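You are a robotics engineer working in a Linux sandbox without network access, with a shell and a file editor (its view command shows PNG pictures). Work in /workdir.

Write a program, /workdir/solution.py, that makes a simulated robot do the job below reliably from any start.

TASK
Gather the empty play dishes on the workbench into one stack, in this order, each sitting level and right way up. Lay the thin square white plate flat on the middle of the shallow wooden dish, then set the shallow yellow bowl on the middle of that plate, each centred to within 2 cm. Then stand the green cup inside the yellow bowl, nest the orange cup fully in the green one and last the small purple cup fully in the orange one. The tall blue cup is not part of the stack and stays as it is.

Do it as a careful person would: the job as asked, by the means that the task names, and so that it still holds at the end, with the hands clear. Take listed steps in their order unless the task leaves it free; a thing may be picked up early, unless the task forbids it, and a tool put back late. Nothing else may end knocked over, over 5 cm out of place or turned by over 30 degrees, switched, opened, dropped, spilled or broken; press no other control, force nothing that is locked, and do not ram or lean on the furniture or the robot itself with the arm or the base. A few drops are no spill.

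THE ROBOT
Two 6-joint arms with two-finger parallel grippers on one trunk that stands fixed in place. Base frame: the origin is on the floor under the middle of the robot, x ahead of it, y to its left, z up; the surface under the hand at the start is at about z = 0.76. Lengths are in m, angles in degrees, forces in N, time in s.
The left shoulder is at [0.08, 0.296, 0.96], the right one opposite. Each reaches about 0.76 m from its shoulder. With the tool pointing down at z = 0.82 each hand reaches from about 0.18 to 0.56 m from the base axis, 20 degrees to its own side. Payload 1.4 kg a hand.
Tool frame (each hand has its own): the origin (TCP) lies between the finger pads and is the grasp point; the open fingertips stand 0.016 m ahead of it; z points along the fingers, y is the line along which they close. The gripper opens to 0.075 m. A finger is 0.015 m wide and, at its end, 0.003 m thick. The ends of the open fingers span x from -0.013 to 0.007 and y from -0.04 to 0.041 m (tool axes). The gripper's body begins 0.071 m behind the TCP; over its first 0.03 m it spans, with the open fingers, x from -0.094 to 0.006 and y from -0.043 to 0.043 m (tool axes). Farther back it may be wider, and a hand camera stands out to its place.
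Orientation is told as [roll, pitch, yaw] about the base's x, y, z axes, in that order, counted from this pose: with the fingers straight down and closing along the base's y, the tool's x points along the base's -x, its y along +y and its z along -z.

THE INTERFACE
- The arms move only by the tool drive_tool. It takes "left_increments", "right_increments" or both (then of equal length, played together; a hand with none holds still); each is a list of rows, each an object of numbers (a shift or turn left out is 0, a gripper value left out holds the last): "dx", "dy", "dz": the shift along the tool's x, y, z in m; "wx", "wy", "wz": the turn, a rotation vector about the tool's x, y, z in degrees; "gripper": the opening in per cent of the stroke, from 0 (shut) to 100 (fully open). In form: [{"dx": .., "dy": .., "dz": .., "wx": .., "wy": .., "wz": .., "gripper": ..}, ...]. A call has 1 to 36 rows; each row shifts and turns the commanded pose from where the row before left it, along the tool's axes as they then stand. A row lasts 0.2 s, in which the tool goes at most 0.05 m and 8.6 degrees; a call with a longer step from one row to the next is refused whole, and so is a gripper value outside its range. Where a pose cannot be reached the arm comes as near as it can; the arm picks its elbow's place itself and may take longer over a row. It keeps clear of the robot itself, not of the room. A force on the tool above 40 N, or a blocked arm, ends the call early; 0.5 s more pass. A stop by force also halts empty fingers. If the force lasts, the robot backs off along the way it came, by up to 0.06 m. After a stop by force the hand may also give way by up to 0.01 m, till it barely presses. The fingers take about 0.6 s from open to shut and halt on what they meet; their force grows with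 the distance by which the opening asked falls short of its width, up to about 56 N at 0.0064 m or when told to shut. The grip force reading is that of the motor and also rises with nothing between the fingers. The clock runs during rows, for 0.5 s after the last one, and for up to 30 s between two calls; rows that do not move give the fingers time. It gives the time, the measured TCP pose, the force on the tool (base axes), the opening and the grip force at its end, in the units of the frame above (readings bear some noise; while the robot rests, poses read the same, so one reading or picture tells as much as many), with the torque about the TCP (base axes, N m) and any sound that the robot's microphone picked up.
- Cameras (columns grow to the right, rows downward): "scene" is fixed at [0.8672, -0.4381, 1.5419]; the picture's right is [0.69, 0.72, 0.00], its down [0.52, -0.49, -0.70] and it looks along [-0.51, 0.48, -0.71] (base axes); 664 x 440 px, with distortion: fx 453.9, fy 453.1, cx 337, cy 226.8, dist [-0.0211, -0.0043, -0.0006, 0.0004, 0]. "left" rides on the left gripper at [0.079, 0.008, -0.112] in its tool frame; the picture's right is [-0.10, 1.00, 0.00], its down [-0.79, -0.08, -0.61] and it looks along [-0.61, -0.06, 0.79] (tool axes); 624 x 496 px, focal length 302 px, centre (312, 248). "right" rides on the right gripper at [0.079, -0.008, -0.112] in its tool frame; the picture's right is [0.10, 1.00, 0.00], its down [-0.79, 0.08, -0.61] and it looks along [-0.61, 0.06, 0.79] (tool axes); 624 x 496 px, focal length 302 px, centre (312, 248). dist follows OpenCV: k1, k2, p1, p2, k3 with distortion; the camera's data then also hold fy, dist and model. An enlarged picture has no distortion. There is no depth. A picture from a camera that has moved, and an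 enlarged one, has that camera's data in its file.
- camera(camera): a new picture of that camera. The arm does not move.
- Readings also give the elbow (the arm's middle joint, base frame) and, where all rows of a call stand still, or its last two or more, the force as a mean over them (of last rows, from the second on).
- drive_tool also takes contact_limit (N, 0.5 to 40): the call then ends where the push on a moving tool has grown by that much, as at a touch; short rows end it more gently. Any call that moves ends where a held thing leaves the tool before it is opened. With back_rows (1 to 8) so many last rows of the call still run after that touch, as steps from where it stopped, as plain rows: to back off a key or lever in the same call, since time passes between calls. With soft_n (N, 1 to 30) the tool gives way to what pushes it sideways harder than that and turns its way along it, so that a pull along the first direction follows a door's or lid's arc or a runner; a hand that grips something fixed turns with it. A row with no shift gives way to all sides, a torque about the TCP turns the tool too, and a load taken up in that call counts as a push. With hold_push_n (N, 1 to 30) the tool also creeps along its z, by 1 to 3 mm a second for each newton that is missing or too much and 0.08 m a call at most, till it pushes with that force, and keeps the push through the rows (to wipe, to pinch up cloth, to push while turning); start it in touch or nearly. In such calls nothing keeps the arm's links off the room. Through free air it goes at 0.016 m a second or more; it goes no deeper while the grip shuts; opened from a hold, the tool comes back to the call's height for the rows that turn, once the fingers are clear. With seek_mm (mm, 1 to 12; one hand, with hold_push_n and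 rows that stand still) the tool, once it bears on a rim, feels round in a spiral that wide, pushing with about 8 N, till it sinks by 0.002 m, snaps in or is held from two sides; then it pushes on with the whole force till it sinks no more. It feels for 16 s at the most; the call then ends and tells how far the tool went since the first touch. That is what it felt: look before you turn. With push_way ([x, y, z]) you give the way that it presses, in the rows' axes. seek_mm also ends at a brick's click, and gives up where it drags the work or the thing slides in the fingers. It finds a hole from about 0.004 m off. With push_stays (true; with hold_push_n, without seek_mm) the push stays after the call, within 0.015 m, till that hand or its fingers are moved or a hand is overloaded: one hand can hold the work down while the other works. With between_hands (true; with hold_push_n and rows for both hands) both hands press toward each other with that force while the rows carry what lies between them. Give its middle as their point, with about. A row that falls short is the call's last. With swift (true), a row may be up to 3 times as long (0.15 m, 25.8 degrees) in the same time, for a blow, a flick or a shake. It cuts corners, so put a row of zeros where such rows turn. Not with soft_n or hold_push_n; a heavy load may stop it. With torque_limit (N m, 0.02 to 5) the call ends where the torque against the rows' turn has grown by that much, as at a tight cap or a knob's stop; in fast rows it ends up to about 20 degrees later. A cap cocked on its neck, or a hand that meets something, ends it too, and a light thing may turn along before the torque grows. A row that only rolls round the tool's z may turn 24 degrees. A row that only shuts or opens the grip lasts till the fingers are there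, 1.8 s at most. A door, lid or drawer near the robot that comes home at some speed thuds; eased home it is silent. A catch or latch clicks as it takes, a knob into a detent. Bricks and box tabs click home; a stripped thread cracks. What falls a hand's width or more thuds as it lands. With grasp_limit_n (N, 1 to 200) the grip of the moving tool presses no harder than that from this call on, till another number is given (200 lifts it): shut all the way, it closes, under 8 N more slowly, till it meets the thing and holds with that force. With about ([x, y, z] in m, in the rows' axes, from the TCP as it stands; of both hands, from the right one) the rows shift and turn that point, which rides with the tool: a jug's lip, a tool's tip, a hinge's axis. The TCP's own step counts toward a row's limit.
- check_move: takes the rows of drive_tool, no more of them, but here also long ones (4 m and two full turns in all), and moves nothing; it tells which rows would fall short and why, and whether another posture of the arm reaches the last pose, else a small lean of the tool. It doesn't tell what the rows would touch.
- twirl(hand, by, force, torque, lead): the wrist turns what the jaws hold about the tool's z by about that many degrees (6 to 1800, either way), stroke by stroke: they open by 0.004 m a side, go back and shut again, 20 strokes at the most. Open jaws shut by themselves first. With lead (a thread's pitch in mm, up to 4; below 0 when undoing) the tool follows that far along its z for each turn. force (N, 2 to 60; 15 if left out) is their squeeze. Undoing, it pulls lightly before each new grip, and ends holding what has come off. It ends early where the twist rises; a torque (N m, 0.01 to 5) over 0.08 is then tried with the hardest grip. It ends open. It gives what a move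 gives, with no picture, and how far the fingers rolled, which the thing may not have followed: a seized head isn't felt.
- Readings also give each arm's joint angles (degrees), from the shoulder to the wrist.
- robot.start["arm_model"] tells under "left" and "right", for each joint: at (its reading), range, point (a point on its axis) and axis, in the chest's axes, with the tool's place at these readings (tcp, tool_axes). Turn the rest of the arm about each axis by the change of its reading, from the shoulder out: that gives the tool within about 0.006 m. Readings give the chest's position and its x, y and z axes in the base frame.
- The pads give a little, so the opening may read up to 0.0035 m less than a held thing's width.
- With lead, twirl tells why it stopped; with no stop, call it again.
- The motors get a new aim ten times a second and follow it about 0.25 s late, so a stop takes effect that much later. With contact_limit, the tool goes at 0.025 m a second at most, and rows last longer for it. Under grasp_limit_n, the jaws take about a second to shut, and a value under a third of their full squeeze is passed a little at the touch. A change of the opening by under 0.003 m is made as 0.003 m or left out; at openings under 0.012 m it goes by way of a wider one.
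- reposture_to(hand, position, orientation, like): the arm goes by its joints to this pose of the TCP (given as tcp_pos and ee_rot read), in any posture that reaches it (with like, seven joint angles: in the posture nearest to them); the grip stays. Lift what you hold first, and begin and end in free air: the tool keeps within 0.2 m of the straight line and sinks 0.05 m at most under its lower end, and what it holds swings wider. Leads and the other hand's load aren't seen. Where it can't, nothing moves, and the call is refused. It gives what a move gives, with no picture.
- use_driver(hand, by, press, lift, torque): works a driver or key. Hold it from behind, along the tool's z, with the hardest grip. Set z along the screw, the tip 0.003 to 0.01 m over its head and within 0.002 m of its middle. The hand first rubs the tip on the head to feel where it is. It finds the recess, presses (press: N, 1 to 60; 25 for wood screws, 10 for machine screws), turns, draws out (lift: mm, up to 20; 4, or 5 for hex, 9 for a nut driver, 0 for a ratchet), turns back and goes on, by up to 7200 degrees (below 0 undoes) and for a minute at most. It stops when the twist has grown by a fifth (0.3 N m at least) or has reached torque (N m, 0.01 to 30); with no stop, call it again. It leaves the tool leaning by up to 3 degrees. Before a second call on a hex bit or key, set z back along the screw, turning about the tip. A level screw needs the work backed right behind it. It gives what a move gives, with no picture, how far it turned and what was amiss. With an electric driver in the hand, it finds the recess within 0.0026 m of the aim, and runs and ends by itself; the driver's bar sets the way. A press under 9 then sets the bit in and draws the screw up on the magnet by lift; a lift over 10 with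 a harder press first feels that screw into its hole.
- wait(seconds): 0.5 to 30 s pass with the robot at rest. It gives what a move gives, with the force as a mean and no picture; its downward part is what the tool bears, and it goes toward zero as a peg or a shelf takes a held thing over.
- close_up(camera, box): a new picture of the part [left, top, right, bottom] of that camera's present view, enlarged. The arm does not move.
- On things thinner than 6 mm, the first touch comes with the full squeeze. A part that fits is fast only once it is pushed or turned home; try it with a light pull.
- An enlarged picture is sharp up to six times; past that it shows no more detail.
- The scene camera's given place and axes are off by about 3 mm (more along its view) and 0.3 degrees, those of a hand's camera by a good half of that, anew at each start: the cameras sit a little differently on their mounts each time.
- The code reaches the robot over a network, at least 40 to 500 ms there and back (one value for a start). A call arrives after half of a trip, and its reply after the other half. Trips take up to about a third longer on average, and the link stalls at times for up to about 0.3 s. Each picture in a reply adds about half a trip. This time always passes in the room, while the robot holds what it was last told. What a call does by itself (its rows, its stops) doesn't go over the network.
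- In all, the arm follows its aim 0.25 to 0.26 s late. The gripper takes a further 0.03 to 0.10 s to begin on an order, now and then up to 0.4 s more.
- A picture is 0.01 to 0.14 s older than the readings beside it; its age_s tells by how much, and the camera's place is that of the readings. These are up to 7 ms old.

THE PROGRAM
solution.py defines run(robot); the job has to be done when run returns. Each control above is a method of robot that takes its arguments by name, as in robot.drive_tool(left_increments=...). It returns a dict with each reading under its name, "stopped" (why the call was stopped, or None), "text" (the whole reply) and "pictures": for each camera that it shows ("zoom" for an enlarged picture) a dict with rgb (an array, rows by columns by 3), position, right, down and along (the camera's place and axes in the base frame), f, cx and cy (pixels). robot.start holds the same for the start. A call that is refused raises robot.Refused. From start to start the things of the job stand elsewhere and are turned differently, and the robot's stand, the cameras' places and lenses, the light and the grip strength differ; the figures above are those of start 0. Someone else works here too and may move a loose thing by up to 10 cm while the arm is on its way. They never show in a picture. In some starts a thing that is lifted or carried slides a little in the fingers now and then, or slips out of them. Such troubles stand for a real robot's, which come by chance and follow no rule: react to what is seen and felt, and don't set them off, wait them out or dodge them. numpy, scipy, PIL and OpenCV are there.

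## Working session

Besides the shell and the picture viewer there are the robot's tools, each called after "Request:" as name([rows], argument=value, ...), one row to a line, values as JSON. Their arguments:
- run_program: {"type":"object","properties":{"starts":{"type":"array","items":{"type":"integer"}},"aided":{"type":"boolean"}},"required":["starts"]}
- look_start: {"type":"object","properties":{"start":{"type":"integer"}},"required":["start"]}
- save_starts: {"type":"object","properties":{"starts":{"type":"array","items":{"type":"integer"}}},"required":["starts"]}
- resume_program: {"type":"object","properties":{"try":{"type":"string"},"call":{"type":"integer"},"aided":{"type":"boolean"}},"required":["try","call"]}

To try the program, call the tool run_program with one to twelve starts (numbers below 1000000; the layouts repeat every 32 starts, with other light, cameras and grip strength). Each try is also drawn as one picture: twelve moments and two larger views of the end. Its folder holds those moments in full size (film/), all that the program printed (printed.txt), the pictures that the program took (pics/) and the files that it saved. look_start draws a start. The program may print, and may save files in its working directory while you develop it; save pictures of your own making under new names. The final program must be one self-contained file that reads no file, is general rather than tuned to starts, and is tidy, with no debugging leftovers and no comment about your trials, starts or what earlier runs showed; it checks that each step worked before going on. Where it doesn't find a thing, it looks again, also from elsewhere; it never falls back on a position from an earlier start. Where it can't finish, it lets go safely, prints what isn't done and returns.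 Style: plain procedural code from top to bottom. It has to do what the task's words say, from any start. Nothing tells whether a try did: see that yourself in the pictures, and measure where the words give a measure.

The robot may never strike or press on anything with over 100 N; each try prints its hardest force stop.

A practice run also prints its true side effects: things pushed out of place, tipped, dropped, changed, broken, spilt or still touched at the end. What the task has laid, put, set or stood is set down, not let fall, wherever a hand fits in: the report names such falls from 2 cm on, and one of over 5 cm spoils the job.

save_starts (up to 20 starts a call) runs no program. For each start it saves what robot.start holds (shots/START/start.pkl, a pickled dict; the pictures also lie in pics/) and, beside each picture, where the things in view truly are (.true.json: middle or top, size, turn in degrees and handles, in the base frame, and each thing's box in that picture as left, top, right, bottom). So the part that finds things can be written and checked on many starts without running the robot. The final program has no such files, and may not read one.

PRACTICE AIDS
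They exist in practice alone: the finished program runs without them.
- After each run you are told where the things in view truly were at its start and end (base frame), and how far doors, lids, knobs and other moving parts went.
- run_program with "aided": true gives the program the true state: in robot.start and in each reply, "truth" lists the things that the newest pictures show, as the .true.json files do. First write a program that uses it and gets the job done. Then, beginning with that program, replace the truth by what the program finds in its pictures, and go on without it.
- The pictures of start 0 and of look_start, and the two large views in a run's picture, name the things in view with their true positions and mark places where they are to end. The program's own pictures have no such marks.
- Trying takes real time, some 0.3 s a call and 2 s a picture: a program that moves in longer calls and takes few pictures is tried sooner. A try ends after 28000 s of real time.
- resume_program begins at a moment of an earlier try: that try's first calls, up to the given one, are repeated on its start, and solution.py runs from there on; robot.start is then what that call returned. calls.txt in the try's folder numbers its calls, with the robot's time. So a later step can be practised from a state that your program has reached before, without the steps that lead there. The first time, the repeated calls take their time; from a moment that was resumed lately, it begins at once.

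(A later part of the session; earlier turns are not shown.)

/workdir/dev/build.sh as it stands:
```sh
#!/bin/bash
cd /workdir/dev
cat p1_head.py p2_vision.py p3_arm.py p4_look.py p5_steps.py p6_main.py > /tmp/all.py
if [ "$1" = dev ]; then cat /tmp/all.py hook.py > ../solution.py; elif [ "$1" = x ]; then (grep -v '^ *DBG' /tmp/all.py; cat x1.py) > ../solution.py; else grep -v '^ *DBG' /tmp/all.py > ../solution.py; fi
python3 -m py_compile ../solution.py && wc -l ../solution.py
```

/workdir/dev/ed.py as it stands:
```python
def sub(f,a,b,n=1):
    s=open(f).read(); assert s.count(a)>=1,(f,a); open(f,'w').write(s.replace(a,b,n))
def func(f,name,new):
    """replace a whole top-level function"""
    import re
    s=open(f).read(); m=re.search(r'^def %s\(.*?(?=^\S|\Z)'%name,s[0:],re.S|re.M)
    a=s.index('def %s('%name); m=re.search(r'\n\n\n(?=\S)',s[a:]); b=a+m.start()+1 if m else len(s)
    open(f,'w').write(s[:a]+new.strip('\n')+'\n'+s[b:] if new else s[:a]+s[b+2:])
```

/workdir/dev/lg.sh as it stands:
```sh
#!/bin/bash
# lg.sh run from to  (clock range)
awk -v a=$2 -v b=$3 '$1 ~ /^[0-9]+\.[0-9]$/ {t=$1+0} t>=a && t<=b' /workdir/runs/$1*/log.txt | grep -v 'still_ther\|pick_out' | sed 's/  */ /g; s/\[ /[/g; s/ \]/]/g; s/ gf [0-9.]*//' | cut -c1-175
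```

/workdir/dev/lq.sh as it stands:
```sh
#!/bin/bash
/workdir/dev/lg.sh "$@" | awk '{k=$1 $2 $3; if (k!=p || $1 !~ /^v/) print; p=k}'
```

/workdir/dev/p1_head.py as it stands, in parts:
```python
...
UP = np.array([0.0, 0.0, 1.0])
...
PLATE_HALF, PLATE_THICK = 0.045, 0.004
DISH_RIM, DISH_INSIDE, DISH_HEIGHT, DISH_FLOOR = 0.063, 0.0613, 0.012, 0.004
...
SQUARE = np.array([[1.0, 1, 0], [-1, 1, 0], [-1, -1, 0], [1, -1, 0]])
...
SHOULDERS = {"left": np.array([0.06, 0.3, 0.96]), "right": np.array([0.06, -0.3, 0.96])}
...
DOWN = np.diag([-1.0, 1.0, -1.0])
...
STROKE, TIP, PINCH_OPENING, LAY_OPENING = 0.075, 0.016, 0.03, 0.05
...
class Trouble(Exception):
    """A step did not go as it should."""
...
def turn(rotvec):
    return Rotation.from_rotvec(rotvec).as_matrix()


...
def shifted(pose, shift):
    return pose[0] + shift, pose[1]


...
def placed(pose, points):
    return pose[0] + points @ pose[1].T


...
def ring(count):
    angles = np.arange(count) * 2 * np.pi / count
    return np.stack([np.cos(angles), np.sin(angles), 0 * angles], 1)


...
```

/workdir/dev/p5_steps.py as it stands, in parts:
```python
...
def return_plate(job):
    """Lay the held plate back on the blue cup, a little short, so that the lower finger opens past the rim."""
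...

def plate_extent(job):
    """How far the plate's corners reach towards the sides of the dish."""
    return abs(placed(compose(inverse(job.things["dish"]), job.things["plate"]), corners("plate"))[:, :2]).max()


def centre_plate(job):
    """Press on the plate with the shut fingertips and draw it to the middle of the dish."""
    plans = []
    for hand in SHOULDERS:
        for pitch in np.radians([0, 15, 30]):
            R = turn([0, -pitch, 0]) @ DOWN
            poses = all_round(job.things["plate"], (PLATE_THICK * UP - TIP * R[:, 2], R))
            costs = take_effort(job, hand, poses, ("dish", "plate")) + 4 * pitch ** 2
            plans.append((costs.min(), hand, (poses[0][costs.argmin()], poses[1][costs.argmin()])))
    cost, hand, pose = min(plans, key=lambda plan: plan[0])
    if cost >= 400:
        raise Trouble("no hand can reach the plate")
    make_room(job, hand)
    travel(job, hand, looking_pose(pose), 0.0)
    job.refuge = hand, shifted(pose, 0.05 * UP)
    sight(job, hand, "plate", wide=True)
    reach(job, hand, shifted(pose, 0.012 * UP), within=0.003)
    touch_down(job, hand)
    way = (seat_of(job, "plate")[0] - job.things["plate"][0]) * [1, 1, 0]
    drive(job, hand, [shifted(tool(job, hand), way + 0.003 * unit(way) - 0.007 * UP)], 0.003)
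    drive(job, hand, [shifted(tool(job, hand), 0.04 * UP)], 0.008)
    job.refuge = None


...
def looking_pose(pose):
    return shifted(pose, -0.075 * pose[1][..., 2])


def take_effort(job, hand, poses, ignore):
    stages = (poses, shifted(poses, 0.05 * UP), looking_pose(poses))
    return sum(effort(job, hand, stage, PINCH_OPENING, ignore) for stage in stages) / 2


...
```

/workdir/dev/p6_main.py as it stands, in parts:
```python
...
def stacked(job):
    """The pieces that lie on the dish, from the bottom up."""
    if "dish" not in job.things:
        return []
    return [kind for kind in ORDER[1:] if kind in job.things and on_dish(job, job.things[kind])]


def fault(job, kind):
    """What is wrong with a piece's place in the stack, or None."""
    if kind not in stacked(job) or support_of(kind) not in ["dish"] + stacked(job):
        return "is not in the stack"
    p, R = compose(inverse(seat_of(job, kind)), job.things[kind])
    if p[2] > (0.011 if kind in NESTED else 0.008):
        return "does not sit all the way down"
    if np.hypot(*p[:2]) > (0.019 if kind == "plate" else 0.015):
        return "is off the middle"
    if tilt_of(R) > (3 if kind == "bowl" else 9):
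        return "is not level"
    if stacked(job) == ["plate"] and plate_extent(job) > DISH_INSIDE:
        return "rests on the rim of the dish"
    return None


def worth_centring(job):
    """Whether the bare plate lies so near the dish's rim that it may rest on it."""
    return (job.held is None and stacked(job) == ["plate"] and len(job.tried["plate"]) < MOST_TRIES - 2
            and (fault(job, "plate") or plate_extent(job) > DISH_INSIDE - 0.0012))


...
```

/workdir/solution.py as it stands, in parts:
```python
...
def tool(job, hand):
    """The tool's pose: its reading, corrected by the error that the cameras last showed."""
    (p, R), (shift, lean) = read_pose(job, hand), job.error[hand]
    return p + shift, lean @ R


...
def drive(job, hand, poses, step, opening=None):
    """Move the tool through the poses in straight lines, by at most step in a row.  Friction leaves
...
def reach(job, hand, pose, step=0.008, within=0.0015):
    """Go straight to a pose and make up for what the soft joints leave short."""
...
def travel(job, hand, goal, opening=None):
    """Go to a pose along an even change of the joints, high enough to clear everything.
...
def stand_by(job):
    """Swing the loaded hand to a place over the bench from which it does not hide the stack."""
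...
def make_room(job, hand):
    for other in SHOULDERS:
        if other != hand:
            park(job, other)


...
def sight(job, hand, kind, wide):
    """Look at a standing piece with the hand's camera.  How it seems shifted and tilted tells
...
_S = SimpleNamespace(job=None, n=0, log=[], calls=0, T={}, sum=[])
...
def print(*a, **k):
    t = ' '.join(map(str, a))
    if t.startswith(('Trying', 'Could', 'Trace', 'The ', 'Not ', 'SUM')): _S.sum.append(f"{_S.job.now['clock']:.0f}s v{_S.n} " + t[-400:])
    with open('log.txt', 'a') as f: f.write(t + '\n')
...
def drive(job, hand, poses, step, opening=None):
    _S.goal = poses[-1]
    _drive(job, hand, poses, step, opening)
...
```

```bash
cd /workdir/dev; cat > /tmp/e.py <<'EOF'
from ed import *
func('p5_steps.py','plate_extent','''
def overhang(job):
    """The plate's corner that reaches farthest towards a side of the dish: how far it lies beyond that
    side's inner face, its place, and the side's outward direction."""
    dish = job.things["dish"]
    tips, sides = placed(job.things["plate"], PLATE_HALF * SQUARE), ring(4) @ dish[1].T
    return max((((tip - dish[0]) @ side - DISH_INSIDE, tip, side) for tip in tips for side in sides),
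               key=lambda corner: corner[0])
''')
func('p5_steps.py','centre_plate','''
def nudge_plate(job):
    """Push the plate off the dish's rim with the side of the shut fingertips, which pass just over the rim.
    The plate is so thin that each try is made at another height."""
    beyond, corner, out = overhang(job)
    plate = job.things["plate"]
    along = np.cross(UP, out)
    height = [0.0015, -0.0005, 0.0035, -0.0025][(len(job.tried["plate"]) - 1) % 4]
    point = corner + 0.008 * np.sign((plate[0] - corner) @ along) * along + height * UP
    plans = []
    for hand in SHOULDERS:
        for yaw in np.radians([0, 20, -20, 40, -40, 180, 200, 160, 220, 140]):
            for pitch in np.radians([0, 15, 30, 45]):
                R = turn((np.arctan2(along[1], along[0]) + yaw) * UP) @ turn([0, -pitch, 0]) @ DOWN
                pose = point + 0.014 * out - R @ [0.001 - 0.006 * (pitch > 0), 0, TIP], R
                cost = take_effort(job, hand, pose, ("dish", "plate")) + 4 * pitch ** 2 + 4 * np.sin(yaw) ** 2
                plans.append((cost, hand, pose))
    cost, hand, pose = min(plans, key=lambda plan: plan[0])
    if cost >= 400:
        raise Trouble("no hand can reach the plate")
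    make_room(job, hand)
    travel(job, hand, looking_pose(pose), 0.0)
    job.refuge = hand, shifted(pose, 0.05 * UP)
    sight(job, hand, "plate", wide=True)
    reach(job, hand, shifted(pose, 0.015 * UP), within=0.003)
    sight(job, hand, "plate", wide=True)
    reach(job, hand, pose, 0.004, within=0.001)
    sight(job, hand, "plate", wide=False)
    for push in np.linspace(0.005, beyond + 0.019, 4):
        drive(job, hand, [shifted(pose, -push * out)], 0.003)
    drive(job, hand, [shifted(tool(job, hand), 0.04 * UP)], 0.008)
    job.refuge = None
''')
func('p6_main.py','worth_centring','''
def worth_nudging(job):
    return job.held is None and stacked(job) == ["plate"] and fault(job, "plate") and len(job.tried["plate"]) < 6
''')
sub('p6_main.py','plate_extent(job) > DISH_INSIDE:','overhang(job)[0] > 0:')
sub('p6_main.py','worth_centring(job):','worth_nudging(job):')
sub('p6_main.py','centre_plate(job)','nudge_plate(job)')
EOF
PYTHONPATH=. python3 /tmp/e.py
cat > force.py <<'EOF'
_wc, _lay, _lp = worth_nudging, lay_plate, lay_poses
_S.returned = 0; _S.off = 0
def lay_poses(seat, quarter, slope, hold):
    flat = seat[1] @ turn(quarter * np.pi / 2 * UP)
    return _lp(shifted(seat, _S.off * flat[:, 1]), quarter, slope, hold)
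def worth_nudging(job):
    if stacked(job) == ['plate'] and job.held is None:
        T = _S.T; d = (np.array(T['plate']['centre']) - T['dish']['centre']) * 1000
        print('SUM', f"beyond {overhang(job)[0]*1000:.1f} off {d} yaw {(T['plate']['yaw']-T['dish']['yaw']+45)%90-45:.0f} tilt {T['plate']['tilt']} dish {T['dish']['centre']}")
    return _wc(job)
def lay_plate(job):
    if not _S.returned and FORCE_RETURN:
        _S.returned = 1; stand_by(job); return_plate(job); raise Trouble('forced return')
    _S.off = FORCE_OFF * (1 if int(job.eye[0] * 1e4) % 2 else -1)
    _lay(job)
def take_vessel(job, kind): raise KeyboardInterrupt
_run2 = _run
def _run(robot):
    try: _run2(robot)
    except KeyboardInterrupt: pass
FORCE_RETURN = False
FORCE_OFF = 0.017
EOF
./build.sh dev; cat force.py >> ../solution.py
python3 - <<'EOF'
exec(open('/workdir/dev/p1_head.py').read())
for p in (0,15,30):
    R=turn([0,-np.radians(p),0])@DOWN
    print(p,R[:,2],R[:,0],(R@[0.007,0,TIP])[2],(R@[-0.005,0,TIP])[2])
EOF
```

```text
1711 ../solution.py
0 [ 0.  0. -1.] [-1.  0.  0.] -0.016 -0.016
15 [ 0.25881905  0.         -0.96592583] [-0.96592583  0.         -0.25881905] -0.017266546536342738 -0.014160717995112489
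30 [ 0.5        0.        -0.8660254] [-0.8660254  0.        -0.5      ] -0.01735640646055102 -0.01135640646055102
```

```bash
cd /workdir/dev; sed -i 's/\[0.001 - 0.006 \* (pitch > 0), 0, TIP\]/[0.007 if pitch else 0.001, 0, TIP]/' p5_steps.py; ./build.sh dev; cat force.py >> ../solution.py
```

```text
1711 ../solution.py
```

Request:
run_program(starts=[302,310,200,201,202,204,205,207], aided=true)

```text
start 302: the program ran to its end; ended at 122 s after 70 calls; force stops 0; side effects: none; picture: runs/060_start302/film.png
truly, at the start (base frame, m): art tile middle [0.212, -0.566, 0.862], turned 45.0 degrees; coin dish middle [0.395, -0.344, 0.766], turned 77.0 degrees; bubble trough middle [0.585, -0.199, 0.781], turned -36.0 degrees; big nesting cup middle [0.492, -0.035, 0.79], turned -26.0 degrees; bubble cup top [0.585, -0.199, 0.764], turned -36.0 degrees; middle nesting cup middle [0.318, -0.198, 0.788], turned 3.0 degrees; nest cup top [0.492, -0.035, 0.764], turned -26.0 degrees; small nesting cup middle [0.401, -0.136, 0.786], turned -73.0 degrees; nest cup top [0.318, -0.198, 0.764], turned 3.0 degrees; plastic cup middle [0.212, -0.566, 0.81], turned 45.0 degrees; cell tester test button middle [0.29, -0.643, 0.789], slid to -0.0 (shut 0.0, open 0.003); rechargeable cell middle [0.214, -0.701, 0.791], turned -135.0 degrees; cell tester contact flap middle [0.347, -0.7, 0.84], turned to -0.0 degrees (shut 0.0, open 115.0); rechargeable cell middle [0.243, -0.731, 0.791], turned -135.0 degrees; cell tester middle [0.318, -0.672, 0.798], turned -135.0 degrees; disc polisher crank middle [0.442, -0.562, 0.822], turned to 0.0 degrees (shut 0.0, open 360.0)
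truly, at the end (base frame, m): art tile middle [0.422, -0.344, 0.771], turned 94.0 degrees; coin dish middle [0.395, -0.344, 0.766], turned 77.0 degrees; bubble trough middle [0.585, -0.199, 0.781], turned -36.0 degrees; big nesting cup middle [0.492, -0.035, 0.79], turned -26.0 degrees; bubble cup top [0.585, -0.199, 0.764], turned -36.0 degrees; middle nesting cup middle [0.318, -0.198, 0.788], turned 3.0 degrees; nest cup top [0.492, -0.035, 0.764], turned -26.0 degrees; small nesting cup middle [0.401, -0.136, 0.786], turned -73.0 degrees; nest cup top [0.318, -0.198, 0.764], turned 3.0 degrees; plastic cup middle [0.212, -0.566, 0.81], turned 44.0 degrees; disc polisher crank middle [0.442, -0.562, 0.822], turned to 0.0 degrees (shut 0.0, open 360.0); cell tester contact flap middle [0.347, -0.7, 0.84], turned to -0.0 degrees (shut 0.0, open 115.0); disc polisher lid middle [0.511, -0.488, 0.849], turned to -0.0 degrees (shut 0.0, open 100.0); cell tester test button middle [0.29, -0.643, 0.789], slid to -0.0 (shut 0.0, open 0.003); cell tester middle [0.318, -0.672, 0.798], turned -135.0 degrees; disc polisher middle [0.513, -0.491, 0.801], turned -135.0 degrees
truly, parts that move: cell tester test button slides from 0 (shut) to 3 (open) mm: -0 at the start, -0 to -0 on the way, -0 at the end; cell tester contact flap turns from 0 (shut) to 115 (open) degrees: -0 at the start, -0 to -0 on the way, -0 at the end; disc polisher crank turns from 0 (shut) to 360 (open) degrees: 0 at the start, 0 to 0 on the way, 0 at the end; disc polisher lid turns from 0 (shut) to 100 (open) degrees: -0 at the start, -0 to -0 on the way, -0 at the end; orange bench drawer slides from 0 (shut) to 400 (open) mm: 0 at the start, 0 to 0 on the way, 0 at the end
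39s v13 Trying again: the plate is not seen in the fingers.
54s v16 Trying again: the plate is not seen in the fingers.
69s v19 Trying again: the plate is not seen in the fingers.
117s v26 SUM beyond 17.4 off [27.  0.  5.] yaw 17 tilt 5 dish [0.395, -0.344, 0.766]
117s v26 Trying again: no hand can reach the plate.
117s v28 SUM beyond 16.5 off [27.  0.  5.] yaw 17 tilt 5 dish [0.395, -0.344, 0.766]
117s v28 Trying again: no hand can reach the plate.
117s v30 SUM beyond 18.5 off [27.  0.  5.] yaw 17 tilt 5 dish [0.395, -0.344, 0.766]

start 310: the program ran to its end; ended at 81 s after 49 calls; force stops 0; side effects: none; picture: runs/060_start310/film.png
truly, at the start (base frame, m): art tile middle [0.6, -0.25, 0.862], turned 90.0 degrees; coin dish middle [0.567, -0.017, 0.766], turned -55.0 degrees; bubble trough middle [0.601, 0.148, 0.781], turned 3.0 degrees; big nesting cup middle [0.466, 0.285, 0.79], turned -68.0 degrees; bubble cup top [0.601, 0.148, 0.764], turned 3.0 degrees; middle nesting cup middle [0.43, 0.033, 0.788], turned 90.0 degrees; small nesting cup middle [0.499, 0.153, 0.786], turned 173.0 degrees; nest cup top [0.43, 0.033, 0.764], turned 90.0 degrees; plastic cup middle [0.6, -0.25, 0.81], turned 90.0 degrees
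truly, at the end (base frame, m): art tile middle [0.578, -0.024, 0.766], turned 28.0 degrees; coin dish middle [0.568, -0.018, 0.766], turned -56.0 degrees; bubble trough middle [0.601, 0.148, 0.781], turned 3.0 degrees; big nesting cup middle [0.466, 0.285, 0.79], turned -68.0 degrees; bubble cup top [0.601, 0.148, 0.764], turned 3.0 degrees; middle nesting cup middle [0.43, 0.033, 0.788], turned 90.0 degrees; small nesting cup middle [0.499, 0.153, 0.786], turned 173.0 degrees
truly, parts that move: cell tester test button slides from 0 (shut) to 3 (open) mm: -0 at the start, -0 to -0 on the way, -0 at the end; circuit board contact flap turns from 0 (shut) to 115 (open) degrees: -0 at the start, -0 to -0 on the way, -0 at the end; cell tester contact flap turns from 0 (shut) to 115 (open) degrees: -0 at the start, -0 to -0 on the way, -0 at the end; disc polisher lid turns from 0 (shut) to 100 (open) degrees: -0 at the start, -0 to -0 on the way, -0 at the end; disc polisher crank turns from 0 (shut) to 360 (open) degrees: 0 at the start, 0 to 0 on the way, 0 at the end
80s v18 SUM beyond -0.3 off [10. -6.  0.] yaw -6 tilt 0 dish [0.568, -0.018, 0.766]

start 200: the program ran to its end; ended at 88 s after 53 calls; force stops 0; side effects: none; picture: runs/060_start200/film.png
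truly, at the start (base frame, m): art tile middle [0.6, -0.2, 0.862], turned 90.0 degrees; coin dish middle [0.534, 0.059, 0.766], turned 13.0 degrees; bubble trough middle [0.598, 0.389, 0.781], turned -162.0 degrees; big nesting cup middle [0.442, 0.508, 0.79], turned -49.0 degrees; bubble cup top [0.598, 0.389, 0.764], turned -162.0 degrees; middle nesting cup middle [0.452, 0.352, 0.788], turned -173.0 degrees; small nesting cup middle [0.543, 0.273, 0.786], turned 90.0 degrees; nest cup top [0.452, 0.352, 0.764], turned -173.0 degrees; plastic cup middle [0.6, -0.2, 0.81], turned 90.0 degrees; rechargeable cell middle [0.697, -0.295, 0.791], turned -90.0 degrees; cell tester test button middle [0.71, -0.2, 0.789], slid to -0.0 (shut 0.0, open 0.003); rechargeable cell middle [0.739, -0.295, 0.791], turned -90.0 degrees; circuit board contact flap middle [0.76, -0.402, 0.83], turned to -0.0 degrees (shut 0.0, open 115.0); cell rack middle [0.76, -0.295, 0.769], turned -90.0 degrees; cell tester middle [0.75, -0.2, 0.798], turned -90.0 degrees; rechargeable cell middle [0.781, -0.295, 0.791], turned -90.0 degrees
truly, at the end (base frame, m): art tile middle [0.521, 0.064, 0.766], turned 99.0 degrees; coin dish middle [0.53, 0.058, 0.766], turned 13.0 degrees; bubble trough middle [0.598, 0.389, 0.781], turned -162.0 degrees; big nesting cup middle [0.442, 0.508, 0.79], turned -49.0 degrees; bubble cup top [0.598, 0.389, 0.764], turned -162.0 degrees; middle nesting cup middle [0.452, 0.352, 0.788], turned -173.0 degrees; small nesting cup middle [0.543, 0.273, 0.786], turned 90.0 degrees; nest cup top [0.452, 0.352, 0.764], turned -173.0 degrees
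truly, parts that move: cell tester test button slides from 0 (shut) to 3 (open) mm: -0 at the start, -0 to -0 on the way, -0 at the end; circuit board contact flap turns from 0 (shut) to 115 (open) degrees: -0 at the start, -0 to -0 on the way, -0 at the end; cell tester contact flap turns from 0 (shut) to 115 (open) degrees: -0 at the start, -0 to -0 on the way, -0 at the end; disc polisher crank turns from 0 (shut) to 360 (open) degrees: 0 at the start, 0 to 0 on the way, 0 at the end; disc polisher lid turns from 0 (shut) to 100 (open) degrees: -0 at the start, -0 to -0 on the way, -0 at the end
87s v22 SUM beyond -3.6 off [-9.  6.  0.] yaw -4 tilt 0 dish [0.53, 0.058, 0.766]

start 201: the program ran to its end; ended at 79 s after 48 calls; force stops 0; side effects: none; picture: runs/060_start201/film.png
truly, at the start (base frame, m): art tile middle [0.55, -0.25, 0.862], turned 90.0 degrees; coin dish middle [0.53, -0.009, 0.766], turned 162.0 degrees; bubble trough middle [0.554, 0.225, 0.781], turned 170.0 degrees; big nesting cup middle [0.428, 0.395, 0.79], turned -7.0 degrees; bubble cup top [0.554, 0.225, 0.764], turned 170.0 degrees; middle nesting cup middle [0.392, 0.166, 0.788], turned 36.0 degrees; nest cup top [0.428, 0.395, 0.764], turned -7.0 degrees; small nesting cup middle [0.367, 0.296, 0.786], turned -4.0 degrees; nest cup top [0.392, 0.166, 0.764], turned 36.0 degrees; plastic cup middle [0.55, -0.25, 0.81], turned 90.0 degrees; rechargeable cell middle [0.647, -0.345, 0.791], turned -90.0 degrees; game disc middle [0.69, 0.276, 0.791], turned -90.0 degrees
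truly, at the end (base frame, m): art tile middle [0.54, -0.008, 0.766], turned 64.0 degrees; coin dish middle [0.53, -0.008, 0.766], turned 162.0 degrees; bubble trough middle [0.554, 0.225, 0.781], turned 170.0 degrees; big nesting cup middle [0.428, 0.395, 0.79], turned -7.0 degrees; bubble cup top [0.554, 0.225, 0.764], turned 170.0 degrees; middle nesting cup middle [0.392, 0.166, 0.788], turned 36.0 degrees; nest cup top [0.428, 0.395, 0.764], turned -7.0 degrees; small nesting cup middle [0.367, 0.296, 0.786], turned -4.0 degrees; nest cup top [0.392, 0.166, 0.764], turned 36.0 degrees
truly, parts that move: cell tester test button slides from 0 (shut) to 3 (open) mm: -0 at the start, -0 to -0 on the way, -0 at the end; circuit board contact flap turns from 0 (shut) to 115 (open) degrees: -0 at the start, -0 to -0 on the way, -0 at the end; cell tester contact flap turns from 0 (shut) to 115 (open) degrees: -0 at the start, -0 to -0 on the way, -0 at the end; disc polisher crank turns from 0 (shut) to 360 (open) degrees: 0 at the start, 0 to 0 on the way, 0 at the end; disc polisher lid turns from 0 (shut) to 100 (open) degrees: -0 at the start, -0 to -0 on the way, -0 at the end
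78s v19 SUM beyond -0.4 off [10.  0.  0.] yaw -8 tilt 0 dish [0.53, -0.008, 0.766]

start 202: the program ran to its end; ended at 84 s after 49 calls; force stops 0; side effects: none; picture: runs/060_start202/film.png
truly, at the start (base frame, m): art tile middle [0.55, -0.25, 0.862], turned 90.0 degrees; coin dish middle [0.519, -0.071, 0.766], turned -67.0 degrees; bubble trough middle [0.55, 0.11, 0.781], turned 90.0 degrees; big nesting cup middle [0.48, 0.234, 0.79], turned -80.0 degrees; bubble cup top [0.55, 0.11, 0.764], turned 90.0 degrees; middle nesting cup middle [0.357, -0.028, 0.788], turned 82.0 degrees; nest cup top [0.48, 0.234, 0.764], turned -80.0 degrees; small nesting cup middle [0.374, 0.08, 0.786], turned -99.0 degrees; nest cup top [0.357, -0.028, 0.764], turned 82.0 degrees; plastic cup middle [0.55, -0.25, 0.81], turned 90.0 degrees
truly, at the end (base frame, m): art tile middle [0.527, -0.082, 0.766], turned 105.0 degrees; coin dish middle [0.521, -0.073, 0.766], turned -68.0 degrees; bubble trough middle [0.55, 0.11, 0.781], turned 90.0 degrees; big nesting cup middle [0.48, 0.234, 0.79], turned -80.0 degrees; bubble cup top [0.55, 0.11, 0.764], turned 90.0 degrees; middle nesting cup middle [0.357, -0.028, 0.788], turned 82.0 degrees; nest cup top [0.48, 0.234, 0.764], turned -80.0 degrees; small nesting cup middle [0.374, 0.08, 0.786], turned -99.0 degrees; nest cup top [0.357, -0.028, 0.764], turned 82.0 degrees
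truly, parts that move: disc polisher lid turns from 0 (shut) to 100 (open) degrees: -0 at the start, -0 to -0 on the way, -0 at the end; counting coin bank reset button slides from 0 (shut) to 3 (open) mm: -0 at the start, -0 to -0 on the way, -0 at the end; disc polisher crank turns from 0 (shut) to 360 (open) degrees: 0 at the start, 0 to 0 on the way, 0 at the end; cell tester test button slides from 0 (shut) to 3 (open) mm: -0 at the start, -0 to -0 on the way, -0 at the end; cell tester contact flap turns from 0 (shut) to 115 (open) degrees: -0 at the start, -0 to -0 on the way, -0 at the end
84s v17 SUM beyond -1.2 off [ 6. -9.  0.] yaw -7 tilt 0 dish [0.521, -0.073, 0.766]

start 204: the program ran to its end; ended at 117 s after 68 calls; force stops 0; side effects: none; picture: runs/060_start204/film.png
truly, at the start (base frame, m): art tile middle [0.6, -0.25, 0.862], turned 90.0 degrees; coin dish middle [0.566, 0.007, 0.766], turned -121.0 degrees; bubble trough middle [0.593, 0.246, 0.781], turned -121.0 degrees; big nesting cup middle [0.511, 0.403, 0.79], turned 104.0 degrees; bubble cup top [0.593, 0.246, 0.764], turned -121.0 degrees; middle nesting cup middle [0.421, 0.08, 0.788], turned -4.0 degrees; nest cup top [0.511, 0.403, 0.764], turned 104.0 degrees; small nesting cup middle [0.422, 0.179, 0.786], turned 133.0 degrees; nest cup top [0.421, 0.08, 0.764], turned -4.0 degrees; plastic cup middle [0.6, -0.25, 0.81], turned 90.0 degrees
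truly, at the end (base frame, m): art tile middle [0.559, 0.01, 0.766], turned 46.0 degrees; coin dish middle [0.566, 0.007, 0.766], turned -121.0 degrees; bubble trough middle [0.593, 0.246, 0.781], turned -121.0 degrees; big nesting cup middle [0.511, 0.403, 0.79], turned 104.0 degrees; bubble cup top [0.593, 0.246, 0.764], turned -121.0 degrees; middle nesting cup middle [0.421, 0.08, 0.788], turned -4.0 degrees; nest cup top [0.511, 0.403, 0.764], turned 104.0 degrees; small nesting cup middle [0.422, 0.179, 0.786], turned 133.0 degrees; nest cup top [0.421, 0.08, 0.764], turned -4.0 degrees
truly, parts that move: cell tester test button slides from 0 (shut) to 3 (open) mm: -0 at the start, -0 to -0 on the way, -0 at the end; circuit board contact flap turns from 0 (shut) to 115 (open) degrees: -0 at the start, -0 to -0 on the way, -0 at the end; cell tester contact flap turns from 0 (shut) to 115 (open) degrees: -0 at the start, -0 to -0 on the way, -0 at the end; disc polisher lid turns from 0 (shut) to 100 (open) degrees: -0 at the start, -0 to -0 on the way, -0 at the end; disc polisher crank turns from 0 (shut) to 360 (open) degrees: 0 at the start, 0 to 0 on the way, 0 at the end; orange bench drawer slides from 0 (shut) to 400 (open) mm: 0 at the start, 0 to 0 on the way, 0 at the end
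79s v17 SUM beyond 1.8 off [-8.  4.  4.] yaw -13 tilt 4 dish [0.566, 0.007, 0.766]
116s v22 SUM beyond -1.1 off [-7.  3.  0.] yaw -13 tilt 0 dish [0.566, 0.007, 0.766]

start 205: the program ran to its end; ended at 173 s after 85 calls; force stops 0; side effects: none; picture: runs/060_start205/film.png
truly, at the start (base frame, m): art tile middle [0.6, -0.3, 0.862], turned 90.0 degrees; coin dish middle [0.595, -0.114, 0.766], turned 1.0 degrees; bubble trough middle [0.6, 0.189, 0.781], turned 90.0 degrees; big nesting cup middle [0.499, 0.367, 0.79], turned 66.0 degrees; bubble cup top [0.6, 0.189, 0.764], turned 90.0 degrees; middle nesting cup middle [0.427, -0.051, 0.788], turned -120.0 degrees; nest cup top [0.499, 0.367, 0.764], turned 66.0 degrees; small nesting cup middle [0.5, 0.075, 0.786], turned 51.0 degrees; nest cup top [0.427, -0.051, 0.764], turned -120.0 degrees; plastic cup middle [0.6, -0.3, 0.81], turned 90.0 degrees
truly, at the end (base frame, m): art tile middle [0.599, -0.123, 0.766], turned -168.0 degrees; coin dish middle [0.595, -0.115, 0.766], turned 1.0 degrees; bubble trough middle [0.6, 0.189, 0.781], turned 90.0 degrees; big nesting cup middle [0.499, 0.367, 0.79], turned 66.0 degrees; bubble cup top [0.6, 0.189, 0.764], turned 90.0 degrees; middle nesting cup middle [0.427, -0.051, 0.788], turned -120.0 degrees; nest cup top [0.499, 0.367, 0.764], turned 66.0 degrees; small nesting cup middle [0.5, 0.075, 0.786], turned 51.0 degrees; nest cup top [0.427, -0.051, 0.764], turned -120.0 degrees
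truly, parts that move: cell tester test button slides from 0 (shut) to 3 (open) mm: -0 at the start, -0 to -0 on the way, -0 at the end; disc polisher crank turns from 0 (shut) to 360 (open) degrees: 0 at the start, 0 to 0 on the way, 0 at the end; cell tester contact flap turns from 0 (shut) to 115 (open) degrees: -0 at the start, -0 to -0 on the way, -0 at the end; disc polisher lid turns from 0 (shut) to 100 (open) degrees: -0 at the start, -0 to -0 on the way, -0 at the end
90s v17 SUM beyond 2.0 off [  5. -10.   4.] yaw 12 tilt 4 dish [0.595, -0.115, 0.766]
131s v22 SUM beyond 2.1 off [  5. -10.   4.] yaw 12 tilt 4 dish [0.595, -0.115, 0.766]
172s v27 SUM beyond -0.6 off [ 4. -8.  0.] yaw 11 tilt 0 dish [0.595, -0.115, 0.766]

start 207: the program ran to its end; ended at 95 s after 50 calls; force stops 0; side effects: none; picture: runs/060_start207/film.png
truly, at the start (base frame, m): art tile middle [0.5, -0.2, 0.862], turned 90.0 degrees; coin dish middle [0.478, -0.019, 0.766], turned 156.0 degrees; bubble trough middle [0.483, 0.21, 0.781], turned 75.0 degrees; big nesting cup middle [0.352, 0.474, 0.79], turned 108.0 degrees; bubble cup top [0.483, 0.21, 0.764], turned 75.0 degrees; middle nesting cup middle [0.325, 0.038, 0.788], turned -92.0 degrees; nest cup top [0.352, 0.474, 0.764], turned 108.0 degrees; small nesting cup middle [0.346, 0.269, 0.786], turned 90.0 degrees; nest cup top [0.325, 0.038, 0.764], turned -92.0 degrees; plastic cup middle [0.5, -0.2, 0.81], turned 90.0 degrees; rechargeable cell middle [0.597, -0.295, 0.791], turned -90.0 degrees; cell tester test button middle [0.61, -0.2, 0.789], slid to -0.0 (shut 0.0, open 0.003); rechargeable cell middle [0.639, -0.295, 0.791], turned -90.0 degrees; cell rack middle [0.66, -0.295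, 0.769], turned -90.0 degrees; cell tester middle [0.65, -0.2, 0.798], turned -90.0 degrees; rechargeable cell middle [0.681, -0.295, 0.791], turned -90.0 degrees
truly, at the end (base frame, m): art tile middle [0.485, -0.033, 0.766], turned 76.0 degrees; coin dish middle [0.48, -0.021, 0.766], turned 157.0 degrees; bubble trough middle [0.483, 0.21, 0.781], turned 75.0 degrees; big nesting cup middle [0.352, 0.474, 0.79], turned 108.0 degrees; bubble cup top [0.483, 0.21, 0.764], turned 75.0 degrees; middle nesting cup middle [0.325, 0.038, 0.788], turned -92.0 degrees; nest cup top [0.352, 0.474, 0.764], turned 108.0 degrees; small nesting cup middle [0.346, 0.269, 0.786], turned 90.0 degrees
truly, parts that move: cell tester test button slides from 0 (shut) to 3 (open) mm: -0 at the start, -0 to -0 on the way, -0 at the end; disc polisher lid turns from 0 (shut) to 100 (open) degrees: -0 at the start, -0 to -0 on the way, -0 at the end; disc polisher crank turns from 0 (shut) to 360 (open) degrees: 0 at the start, 0 to 0 on the way, 0 at the end; cell tester contact flap turns from 0 (shut) to 115 (open) degrees: -0 at the start, -0 to -0 on the way, -0 at the end
94s v21 SUM beyond -1.0 off [  5. -12.   0.] yaw 9 tilt 0 dish [0.48, -0.021, 0.766]
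```

```bash
cd /workdir/dev; cat t44.py; cat t43.py; cat show.py; ./lq.sh 060_start302 30 100 | cut -c1-210 | head -60
```

```text
exec(open('/workdir/dev/t43.py').read().split("def one")[0])
import glob
def rebuild(run,e):
    pic=dict(e['pic']); pic['rgb']=cv2.imread(f"{run}/v{e['n']:03d}.jpg")[...,::-1].copy()
    v=make_view(pic,e['gain']); v['pos']=e['pos']; v['axes']=e['axes']; return v
for s,err in ((302,([7.6,18.8,-6.2],[1.1,3.8,-0.8])),(305,([1.2,-3.6,-5.3],[-2.8,5.6,-2.2]))):
    run=f'/workdir/runs/056_start{s}'; log=pickle.load(open(run+'/fits.pkl','rb'))
    job=mk(s); print('clean box',job.box[0][0],np.degrees(yaw_of(job.box[0][1])),job.box[1])
    for k in ORDER:
        es=[e for e in log if e['kind']==k and e['by']=='pick_out']; es=es[:[i for i,e in enumerate(es) if e['result'][1]>0.55][0]+1]
        p,R=es[-1]['result'][0]; job.things[k]=upright(*p[:2],job.things[k][0][2],yaw_of(R))
    job.things['blue']=upright(*job.things['plate'][0][:2],BENCH)
    v=rebuild(run,[e for e in log if e['n']==1][0]); job.box=find_box(v,job.things['dish'][0]); print('box',job.box[0][0],np.degrees(yaw_of(job.box[0][1])),job.box[1])
    c,hand,q,(under,clamped)=plan_scoop(job); print(s,c,hand,q)
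    hold=inverse(clamped); seat=seat_of(job,'plate'); job.things.pop('plate')
    for withe in (0,1):
        if withe: job.error[hand]=np.array(err[0])/1000,turn(np.radians(err[1]))
        for quarter in range(4):
            for slope in np.radians([33,40,47,54,61,68]):
                poses=lay_poses(seat,quarter,slope,hold); P=tuple(map(np.array,zip(*poses))); room=leeway(job,hand,P).min(0)
                balls=arm_balls(hand,*P,LAY_OPENING); gap=gaps(job,*balls,('dish','plate'))
                who=min([(gaps(SimpleNamespace(things={k:job.things[k]},box=None),*balls).min(),k) for k in job.things if k!='dish']+[(gaps(SimpleNamespace(things={},box=job.box),*balls).min()-1e-6,'box/bench/stand')])
                if room.min()>-0.3: print(withe,quarter,round(np.degrees(slope)),room,gap*1000,who[1])
import sys,pickle,os
os.environ['OMP_NUM_THREADS']=os.environ['OPENBLAS_NUM_THREADS']='1'
from multiprocessing import Pool
for f in ('p1_head','p2_vision','p3_arm','p4_look','p5_steps','p6_main'): exec(open(f'/workdir/dev/{f}.py').read())
np.set_printoptions(precision=2,suppress=True,linewidth=200)
J=pickle.load(open('/tmp/jobs.pkl','rb'))
def mk(s,bias=np.zeros(3)):
    j=J[s]; job=SimpleNamespace(things={k:shifted(p,bias) for k,p in j['things'].items()},box=j['box'] and (shifted(j['box'][0],bias),j['box'][1]),eye=j['eye'],held=None,kind='plate',tried={k:[] for k in ORDER})
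    job.error={h:(np.zeros(3),np.eye(3)) for h in SHOULDERS}; return job
def one(s):
    rng=np.random.default_rng(s); bias=np.r_[rng.normal(0,0.008,2),0]
    job=mk(s,bias); c,hand,q,(under,clamped)=plan_scoop(job)[:4]
    plate=compose(job.things['plate'],upright(0,0,0,q*np.pi/2)); job.things.pop('plate')
    hold=inverse(clamped); seat=seat_of(job,'plate'); plan=plan_lay(job,hand,hold,seat)
    poses=lay_poses(seat,*plan[1:],hold) if not isinstance(plan[1],tuple) else plan[1]
    P=tuple(map(np.array,zip(*poses))); room=leeway(job,hand,P).min(0); gap=gaps(job,*arm_balls(hand,*P,LAY_OPENING),('dish','plate')).min()
    troom=leeway(job,hand,before_corner(plate,under,0)).min()
    fails=stops=tstops=0
    for _ in range(12):
        job.error[hand]=bias+rng.normal(0,0.008,3),turn(np.radians(rng.normal(0,2.7,3)))
        fails+=plan_lay(job,hand,hold,seat)[0]>=300
        stops+=leeway(job,hand,P).min()<0.04; tstops+=leeway(job,hand,before_corner(plate,under,0)).min()<0.04
    return s,c,plan[0],hand,room,gap,troom,fails,stops,tstops,tilt_of(compose(poses[0],hold)[1])
if __name__=='__main__':
    with Pool(2) as p: R=p.map(one,sorted(J))
    for r in R:
        if r[7] or r[8]>1 or r[9]>1 or r[0]>300: print(r[0],r[0]%32,f'{r[1]:.1f} {r[2]:.1f}',r[3][0],r[4],f'gap {r[5]*1000:.0f} take {r[6]:.2f} slope {r[10]:.0f} fails',*r[7:10])
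    print('mean fails, lay stops, take stops',np.mean([r[7:10] for r in R],0)/12*100)
import sys,pickle,glob
for f in ('p1_head','p2_vision'): exec(open(f'/workdir/dev/{f}.py').read())
def rebuild(run,e):
    pic=dict(e['pic']); pic['rgb']=cv2.imread(f"{run}/v{e['n']:03d}.jpg")[...,::-1].copy()
    v=make_view(pic,e['gain']); v['pos']=e['pos']; v['axes']=e['axes']
    v['free']=np.unpackbits(e['free'])[:v['free'].size].reshape(v['free'].shape).astype(np.float32)
    return v
def draw(v,k,pose,img,others=(),col=None):
    try: P,N,W,w,s=outline(v,k,pose,others)
    except Exception: return
    for (x,y),ww in zip(project(v,P),W):
        cv2.circle(img,(int(x*16),int(y*16)),10,col or ((255,0,255) if ww else (0,255,255)),-1,cv2.LINE_AA,4)
def canvas(v,n):
    img=(np.clip(v['image'],0,1)**0.8*255).astype(np.uint8).copy()
    cs,_=cv2.findContours((v['free']<0.5).astype(np.uint8),cv2.RETR_LIST,cv2.CHAIN_APPROX_SIMPLE); cv2.drawContours(img,cs,-1,(255,60,60),1)
    cv2.putText(img,str(n),(5,25),0,0.8,(255,255,255),2); return img
def save(tiles,name='/tmp/a.png',cols=3):
    H=max(t.shape[0] for t in tiles); W=max(t.shape[1] for t in tiles)
    tiles=[np.pad(t,((0,H-t.shape[0]),(0,W-t.shape[1]),(0,0))) for t in tiles]
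    cols=min(cols,len(tiles)); tiles+=[tiles[0]*0]*(-len(tiles)%cols)
    cv2.imwrite(name,np.vstack([np.hstack(tiles[i:i+cols]) for i in range(0,len(tiles),cols)])[...,::-1])
if __name__=='__main__':
    run=glob.glob(f'/workdir/runs/{sys.argv[1]}*')[0]; log=pickle.load(open(run+'/fits.pkl','rb')); tiles=[]
    for n in map(int,sys.argv[2:]):
        es=[e for e in log if e['n']==n]
        if not es:
            img=cv2.imread(f"{run}/v{n:03d}.jpg")[...,::-1].copy(); cv2.putText(img,str(n),(5,25),0,0.8,(255,255,255),2); tiles.append(img); continue
        v=rebuild(run,es[0]); img=canvas(v,n)
        for k in set(e['kind'] for e in es):
            e=max([e for e in es if e['kind']==k],key=lambda e:e['result'][1]); draw(v,k,e['result'][0],img,e['others'])
        tiles.append(img)
    save(tiles)
 31.6 take_plate:grip r rows 11 at [214.7 -504.7 885.8] miss [-1.2 -1. -2.7] F [0.6 0.8 -1.3] open 3.0 q [-20 11 148 -1 -72 -18] 
 33.5 take_plate:drive r rows 6 at [215.9 -504.9 919.5] miss [1.2 -0.2 -1.3] F [-0.3 -0.1 -1.6] open 3.0 q [-20 4 145 11 -72 -18] 
 39.3 lay_plate:travel r rows 26 at [396. -298.7 881.8] miss [1.3 1.4 -1.3] F [0.4 1.6 1.7] open 3.0 q [14 15 116 38 -43 30] 
 v013 watch_plat plate a 0.35 s 0.72 dp [-3.8 -9.1 1.6] dr [-0. -1.8 2.3] | true [411. -356. 849.] tilt 59 err [3.4 11.1 -4.3]
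Trying again: the plate is not seen in the fingers.
 40.9 back_off:grip r rows 3 at [395.9 -298.7 881.7] miss [1.2 1.4 -1.4] F [0.3 0.2 2.5] open 3.0 q [14 15 116 38 -43 30] 
 42.0 back_off:drive r rows 2 at [395.2 -298.5 881.1] miss [-0.8 0.2 -0.7] F [0.3 0.2 0.9] open 3.0 q [14 15 116 38 -43 30] 
 47.8 stand_by:travel r rows 26 at [216.5 -507.4 944.7] miss [1.8 -2.7 -1.1] F [0.6 1. 1.2] open 3.0 q [-20 -1 143 15 -71 -21] 
 v015 fit_level dish a 0.82 s 1.00 dp [0.5 0.6 -0.2] dr [-0. -0.3 0.1] | true [395. -344. 766.] tilt 0 err [-1.1 9. -0.7]
 54.2 lay_plate:travel r rows 25 at [394.2 -299.4 882.9] miss [-0.9 0.2 -0.2] F [0.6 0.5 2.3] open 3.0 q [14 14 117 38 -43 30] 
 v016 watch_plat plate a 0.14 s 0.73 dp [3.3 -3.7 0.2] dr [-1. -0.8 1.7] | true [409. -358. 850.] tilt 59 err [11. 17.8 -5.4]
Trying again: the plate is not seen in the fingers.
 55.8 back_off:grip r rows 3 at [394.1 -299.4 882.8] miss [-1. 0.2 -0.3] F [0.5 0.5 1.1] open 3.0 q [14 14 117 38 -43 30] 
 56.8 back_off:drive r rows 2 at [394.1 -299.6 882.8] miss [-0.1 -0.2 -0.1] F [-0.1 0.5 1.5] open 3.0 q [14 14 117 38 -43 30] 
 62.5 stand_by:travel r rows 25 at [216.5 -505.6 946.9] miss [1.8 -0.9 1.1] F [-1.7 0.3 1.5] open 3.0 q [-20 -2 142 17 -71 -19] 
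 v018 fit_level dish a 0.79 s 1.00 dp [-0.1 0. -0.2] dr [-0. -0.3 0.1] | true [395. -344. 766.] tilt 0 err [-1.1 9. -0.7]
 68.8 lay_plate:travel r rows 25 at [396.4 -301.2 884.8] miss [1.4 -1.7 1.7] F [-0.2 -0.1 0.9] open 3.0 q [13 14 116 38 -43 30] 
 v019 watch_plat plate a 0.10 s 0.75 dp [3. -3.3 0.1] dr [-0.9 -0.7 1.7] | true [412. -359. 852.] tilt 59 err [9.5 17.1 -5.3]
Trying again: the plate is not seen in the fingers.
 70.4 back_off:grip r rows 3 at [396.3 -301.2 884.7] miss [1.3 -1.7 1.6] F [0.5 1.8 1.7] open 3.0 q [13 14 116 38 -43 30] 
 71.4 back_off:drive r rows 2 at [396.7 -301.1 883.8] miss [0.3 0.1 -1.] F [-0.2 0. 2.9] open 3.0 q [13 15 116 38 -43 30] 
 77.1 stand_by:travel r rows 25 at [216.7 -506.2 943.4] miss [2. -1.5 -2.4] F [0.8 -0.2 1.8] open 3.0 q [-20 -1 143 16 -71 -20] 
 v021 fit_level dish a 0.80 s 1.00 dp [0. -0. -0.2] dr [-0. -0.3 -0.] | true [395. -344. 766.] tilt 0 err [-1.1 9. -0.7]
 83.7 lay_plate:travel r rows 27 at [398.6 -288.8 872.] miss [1.6 -0.2 1.3] F [-0.9 -0.2 2.1] open 3.0 q [19 26 109 46 -54 33] 
 v022 watch_plat plate a 0.00 s 0.68 dp [0. 0. 0.] dr [0. 0. 0.] | true [415. -355. 848.] tilt 45 err [4.3 22.5 -8.]
 error right [-1.6 2. -3.4] [-2.9 5.8 -1.2]
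 v022 fit_level dish a 0.71 s 0.78 dp [-0.3 0.1 -0.1] dr [-0.1 -0.2 0.5] | true [395. -344. 766.] tilt 0 err [-1.4 9.2 -0.6]
 86.1 lay_plate:reach r rows 6 at [396.7 -289.4 845.7] miss [-0.2 -0.8 -1.] F [0.1 -0.4 1.2] open 3.0 q [20 28 110 40 -50 35] 
 v023 watch_plat plate a 0.57 s 0.59 dp [-10.1 2.1 0.3] dr [-1.2 3.3 -2.3] | true [422. -335. 817.] tilt 50 err [-14.5 4.6 -3.5]
 error right [-7.9 5.6 -2.9] [-4. 9.2 -3.5]
 v023 fit_level dish a 0.71 s 0.71 dp [-0.9 0.5 0.] dr [-0.1 -0.2 0.8] | true [395. -344. 766.] tilt 0 err [-2. 9.5 -0.5]
 88.1 lay_plate:reach r rows 4 at [396.9 -288.7 839.3] miss [-0.1 -0.1 1.6] F [3.5 3.4 -2.1] open 3.0 q [20 26 116 30 -50 30] 
 89.3 lay_plate:touch_down r rows 3 at [398. -289.8 835.6] miss [1.1 -1.1 1.3] F [-1.4 0.8 2.7] open 3.0 q [20 26 116 29 -50 30] 
 90.6 lay_plate:touch_down r rows 3 at [398.7 -291.3 834.] miss [0.7 -1.5 3.4] F [-0.1 1.3 4.6] open 3.0 q [20 27 116 28 -51 30] 
 91.8 lay_plate:touch_down r rows 3 at [399.5 -293.3 832.4] miss [0.8 -2. 3.4] F [-1. -0.2 4.6] open 3.0 q [20 27 116 27 -52 30] 
 error right [-7.9 5.6 -7.8] [-4. 9.2 -3.5]
 93.2 lay_plate:drive r rows 4 at [392.7 -285.6 836.5] miss [-4.3 3. -2.2] F [0.4 -0.8 -2.5] open 3.0 q [20 25 116 32 -48 31] 
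 v024 watch_plat plate a 0.48 s 0.66 dp [-0.3 -3.2 0.] dr [0.7 0.8 -1.8] | true [426. -332. 810.] tilt 53 err [-13.4 0.8 -7.3]
 error right [-13.6 2.7 -9.2] [-7.3 11.4 -4.7]
 v024 fit_level dish a 0.64 s 0.68 dp [0.7 0.3 -0.] dr [0. -0. -0.5] | true [395. -344. 766.] tilt 0 err [-0.4 9.3 -0.5]
 95.2 lay_plate:reach r rows 4 at [397.6 -287.7 838.2] miss [0.7 0.9 2.4] F [1.1 1.4 -1.5] open 3.0 q [19 23 117 27 -47 28] 
 96.2 lay_plate:reach r rows 2 at [398.3 -288.7 836.3] miss [1.4 -0.1 0.5] F [2.4 2.6 -1.1] open 3.0 q [19 23 118 25 -47 28] 
 97.7 lay_plate:drive r rows 4 at [397.8 -290.5 831.9] miss [0.9 -1.9 3.1] F [-2.1 -0.8 4.] open 3.0 q [19 24 118 25 -48 28] 
 98.7 let_plate_down:grip r rows 2 at [397.9 -290.5 831.7] miss [1. -1.9 2.9] F [-2.2 -0.2 2.7] open 3.6 q [19 24 118 25 -48 28] 
 99.8 let_plate_down:grip r rows 2 at [397.9 -290.2 831.2] miss [1. -1.6 2.4] F [-1.2 -0.6 3.3] open 3.8 q [19 24 118 25 -48 28] 
```

```bash
cd /workdir/dev; python3 show.py 060_start302 12 13 16 22 23 26
```

```text
(no output)
```

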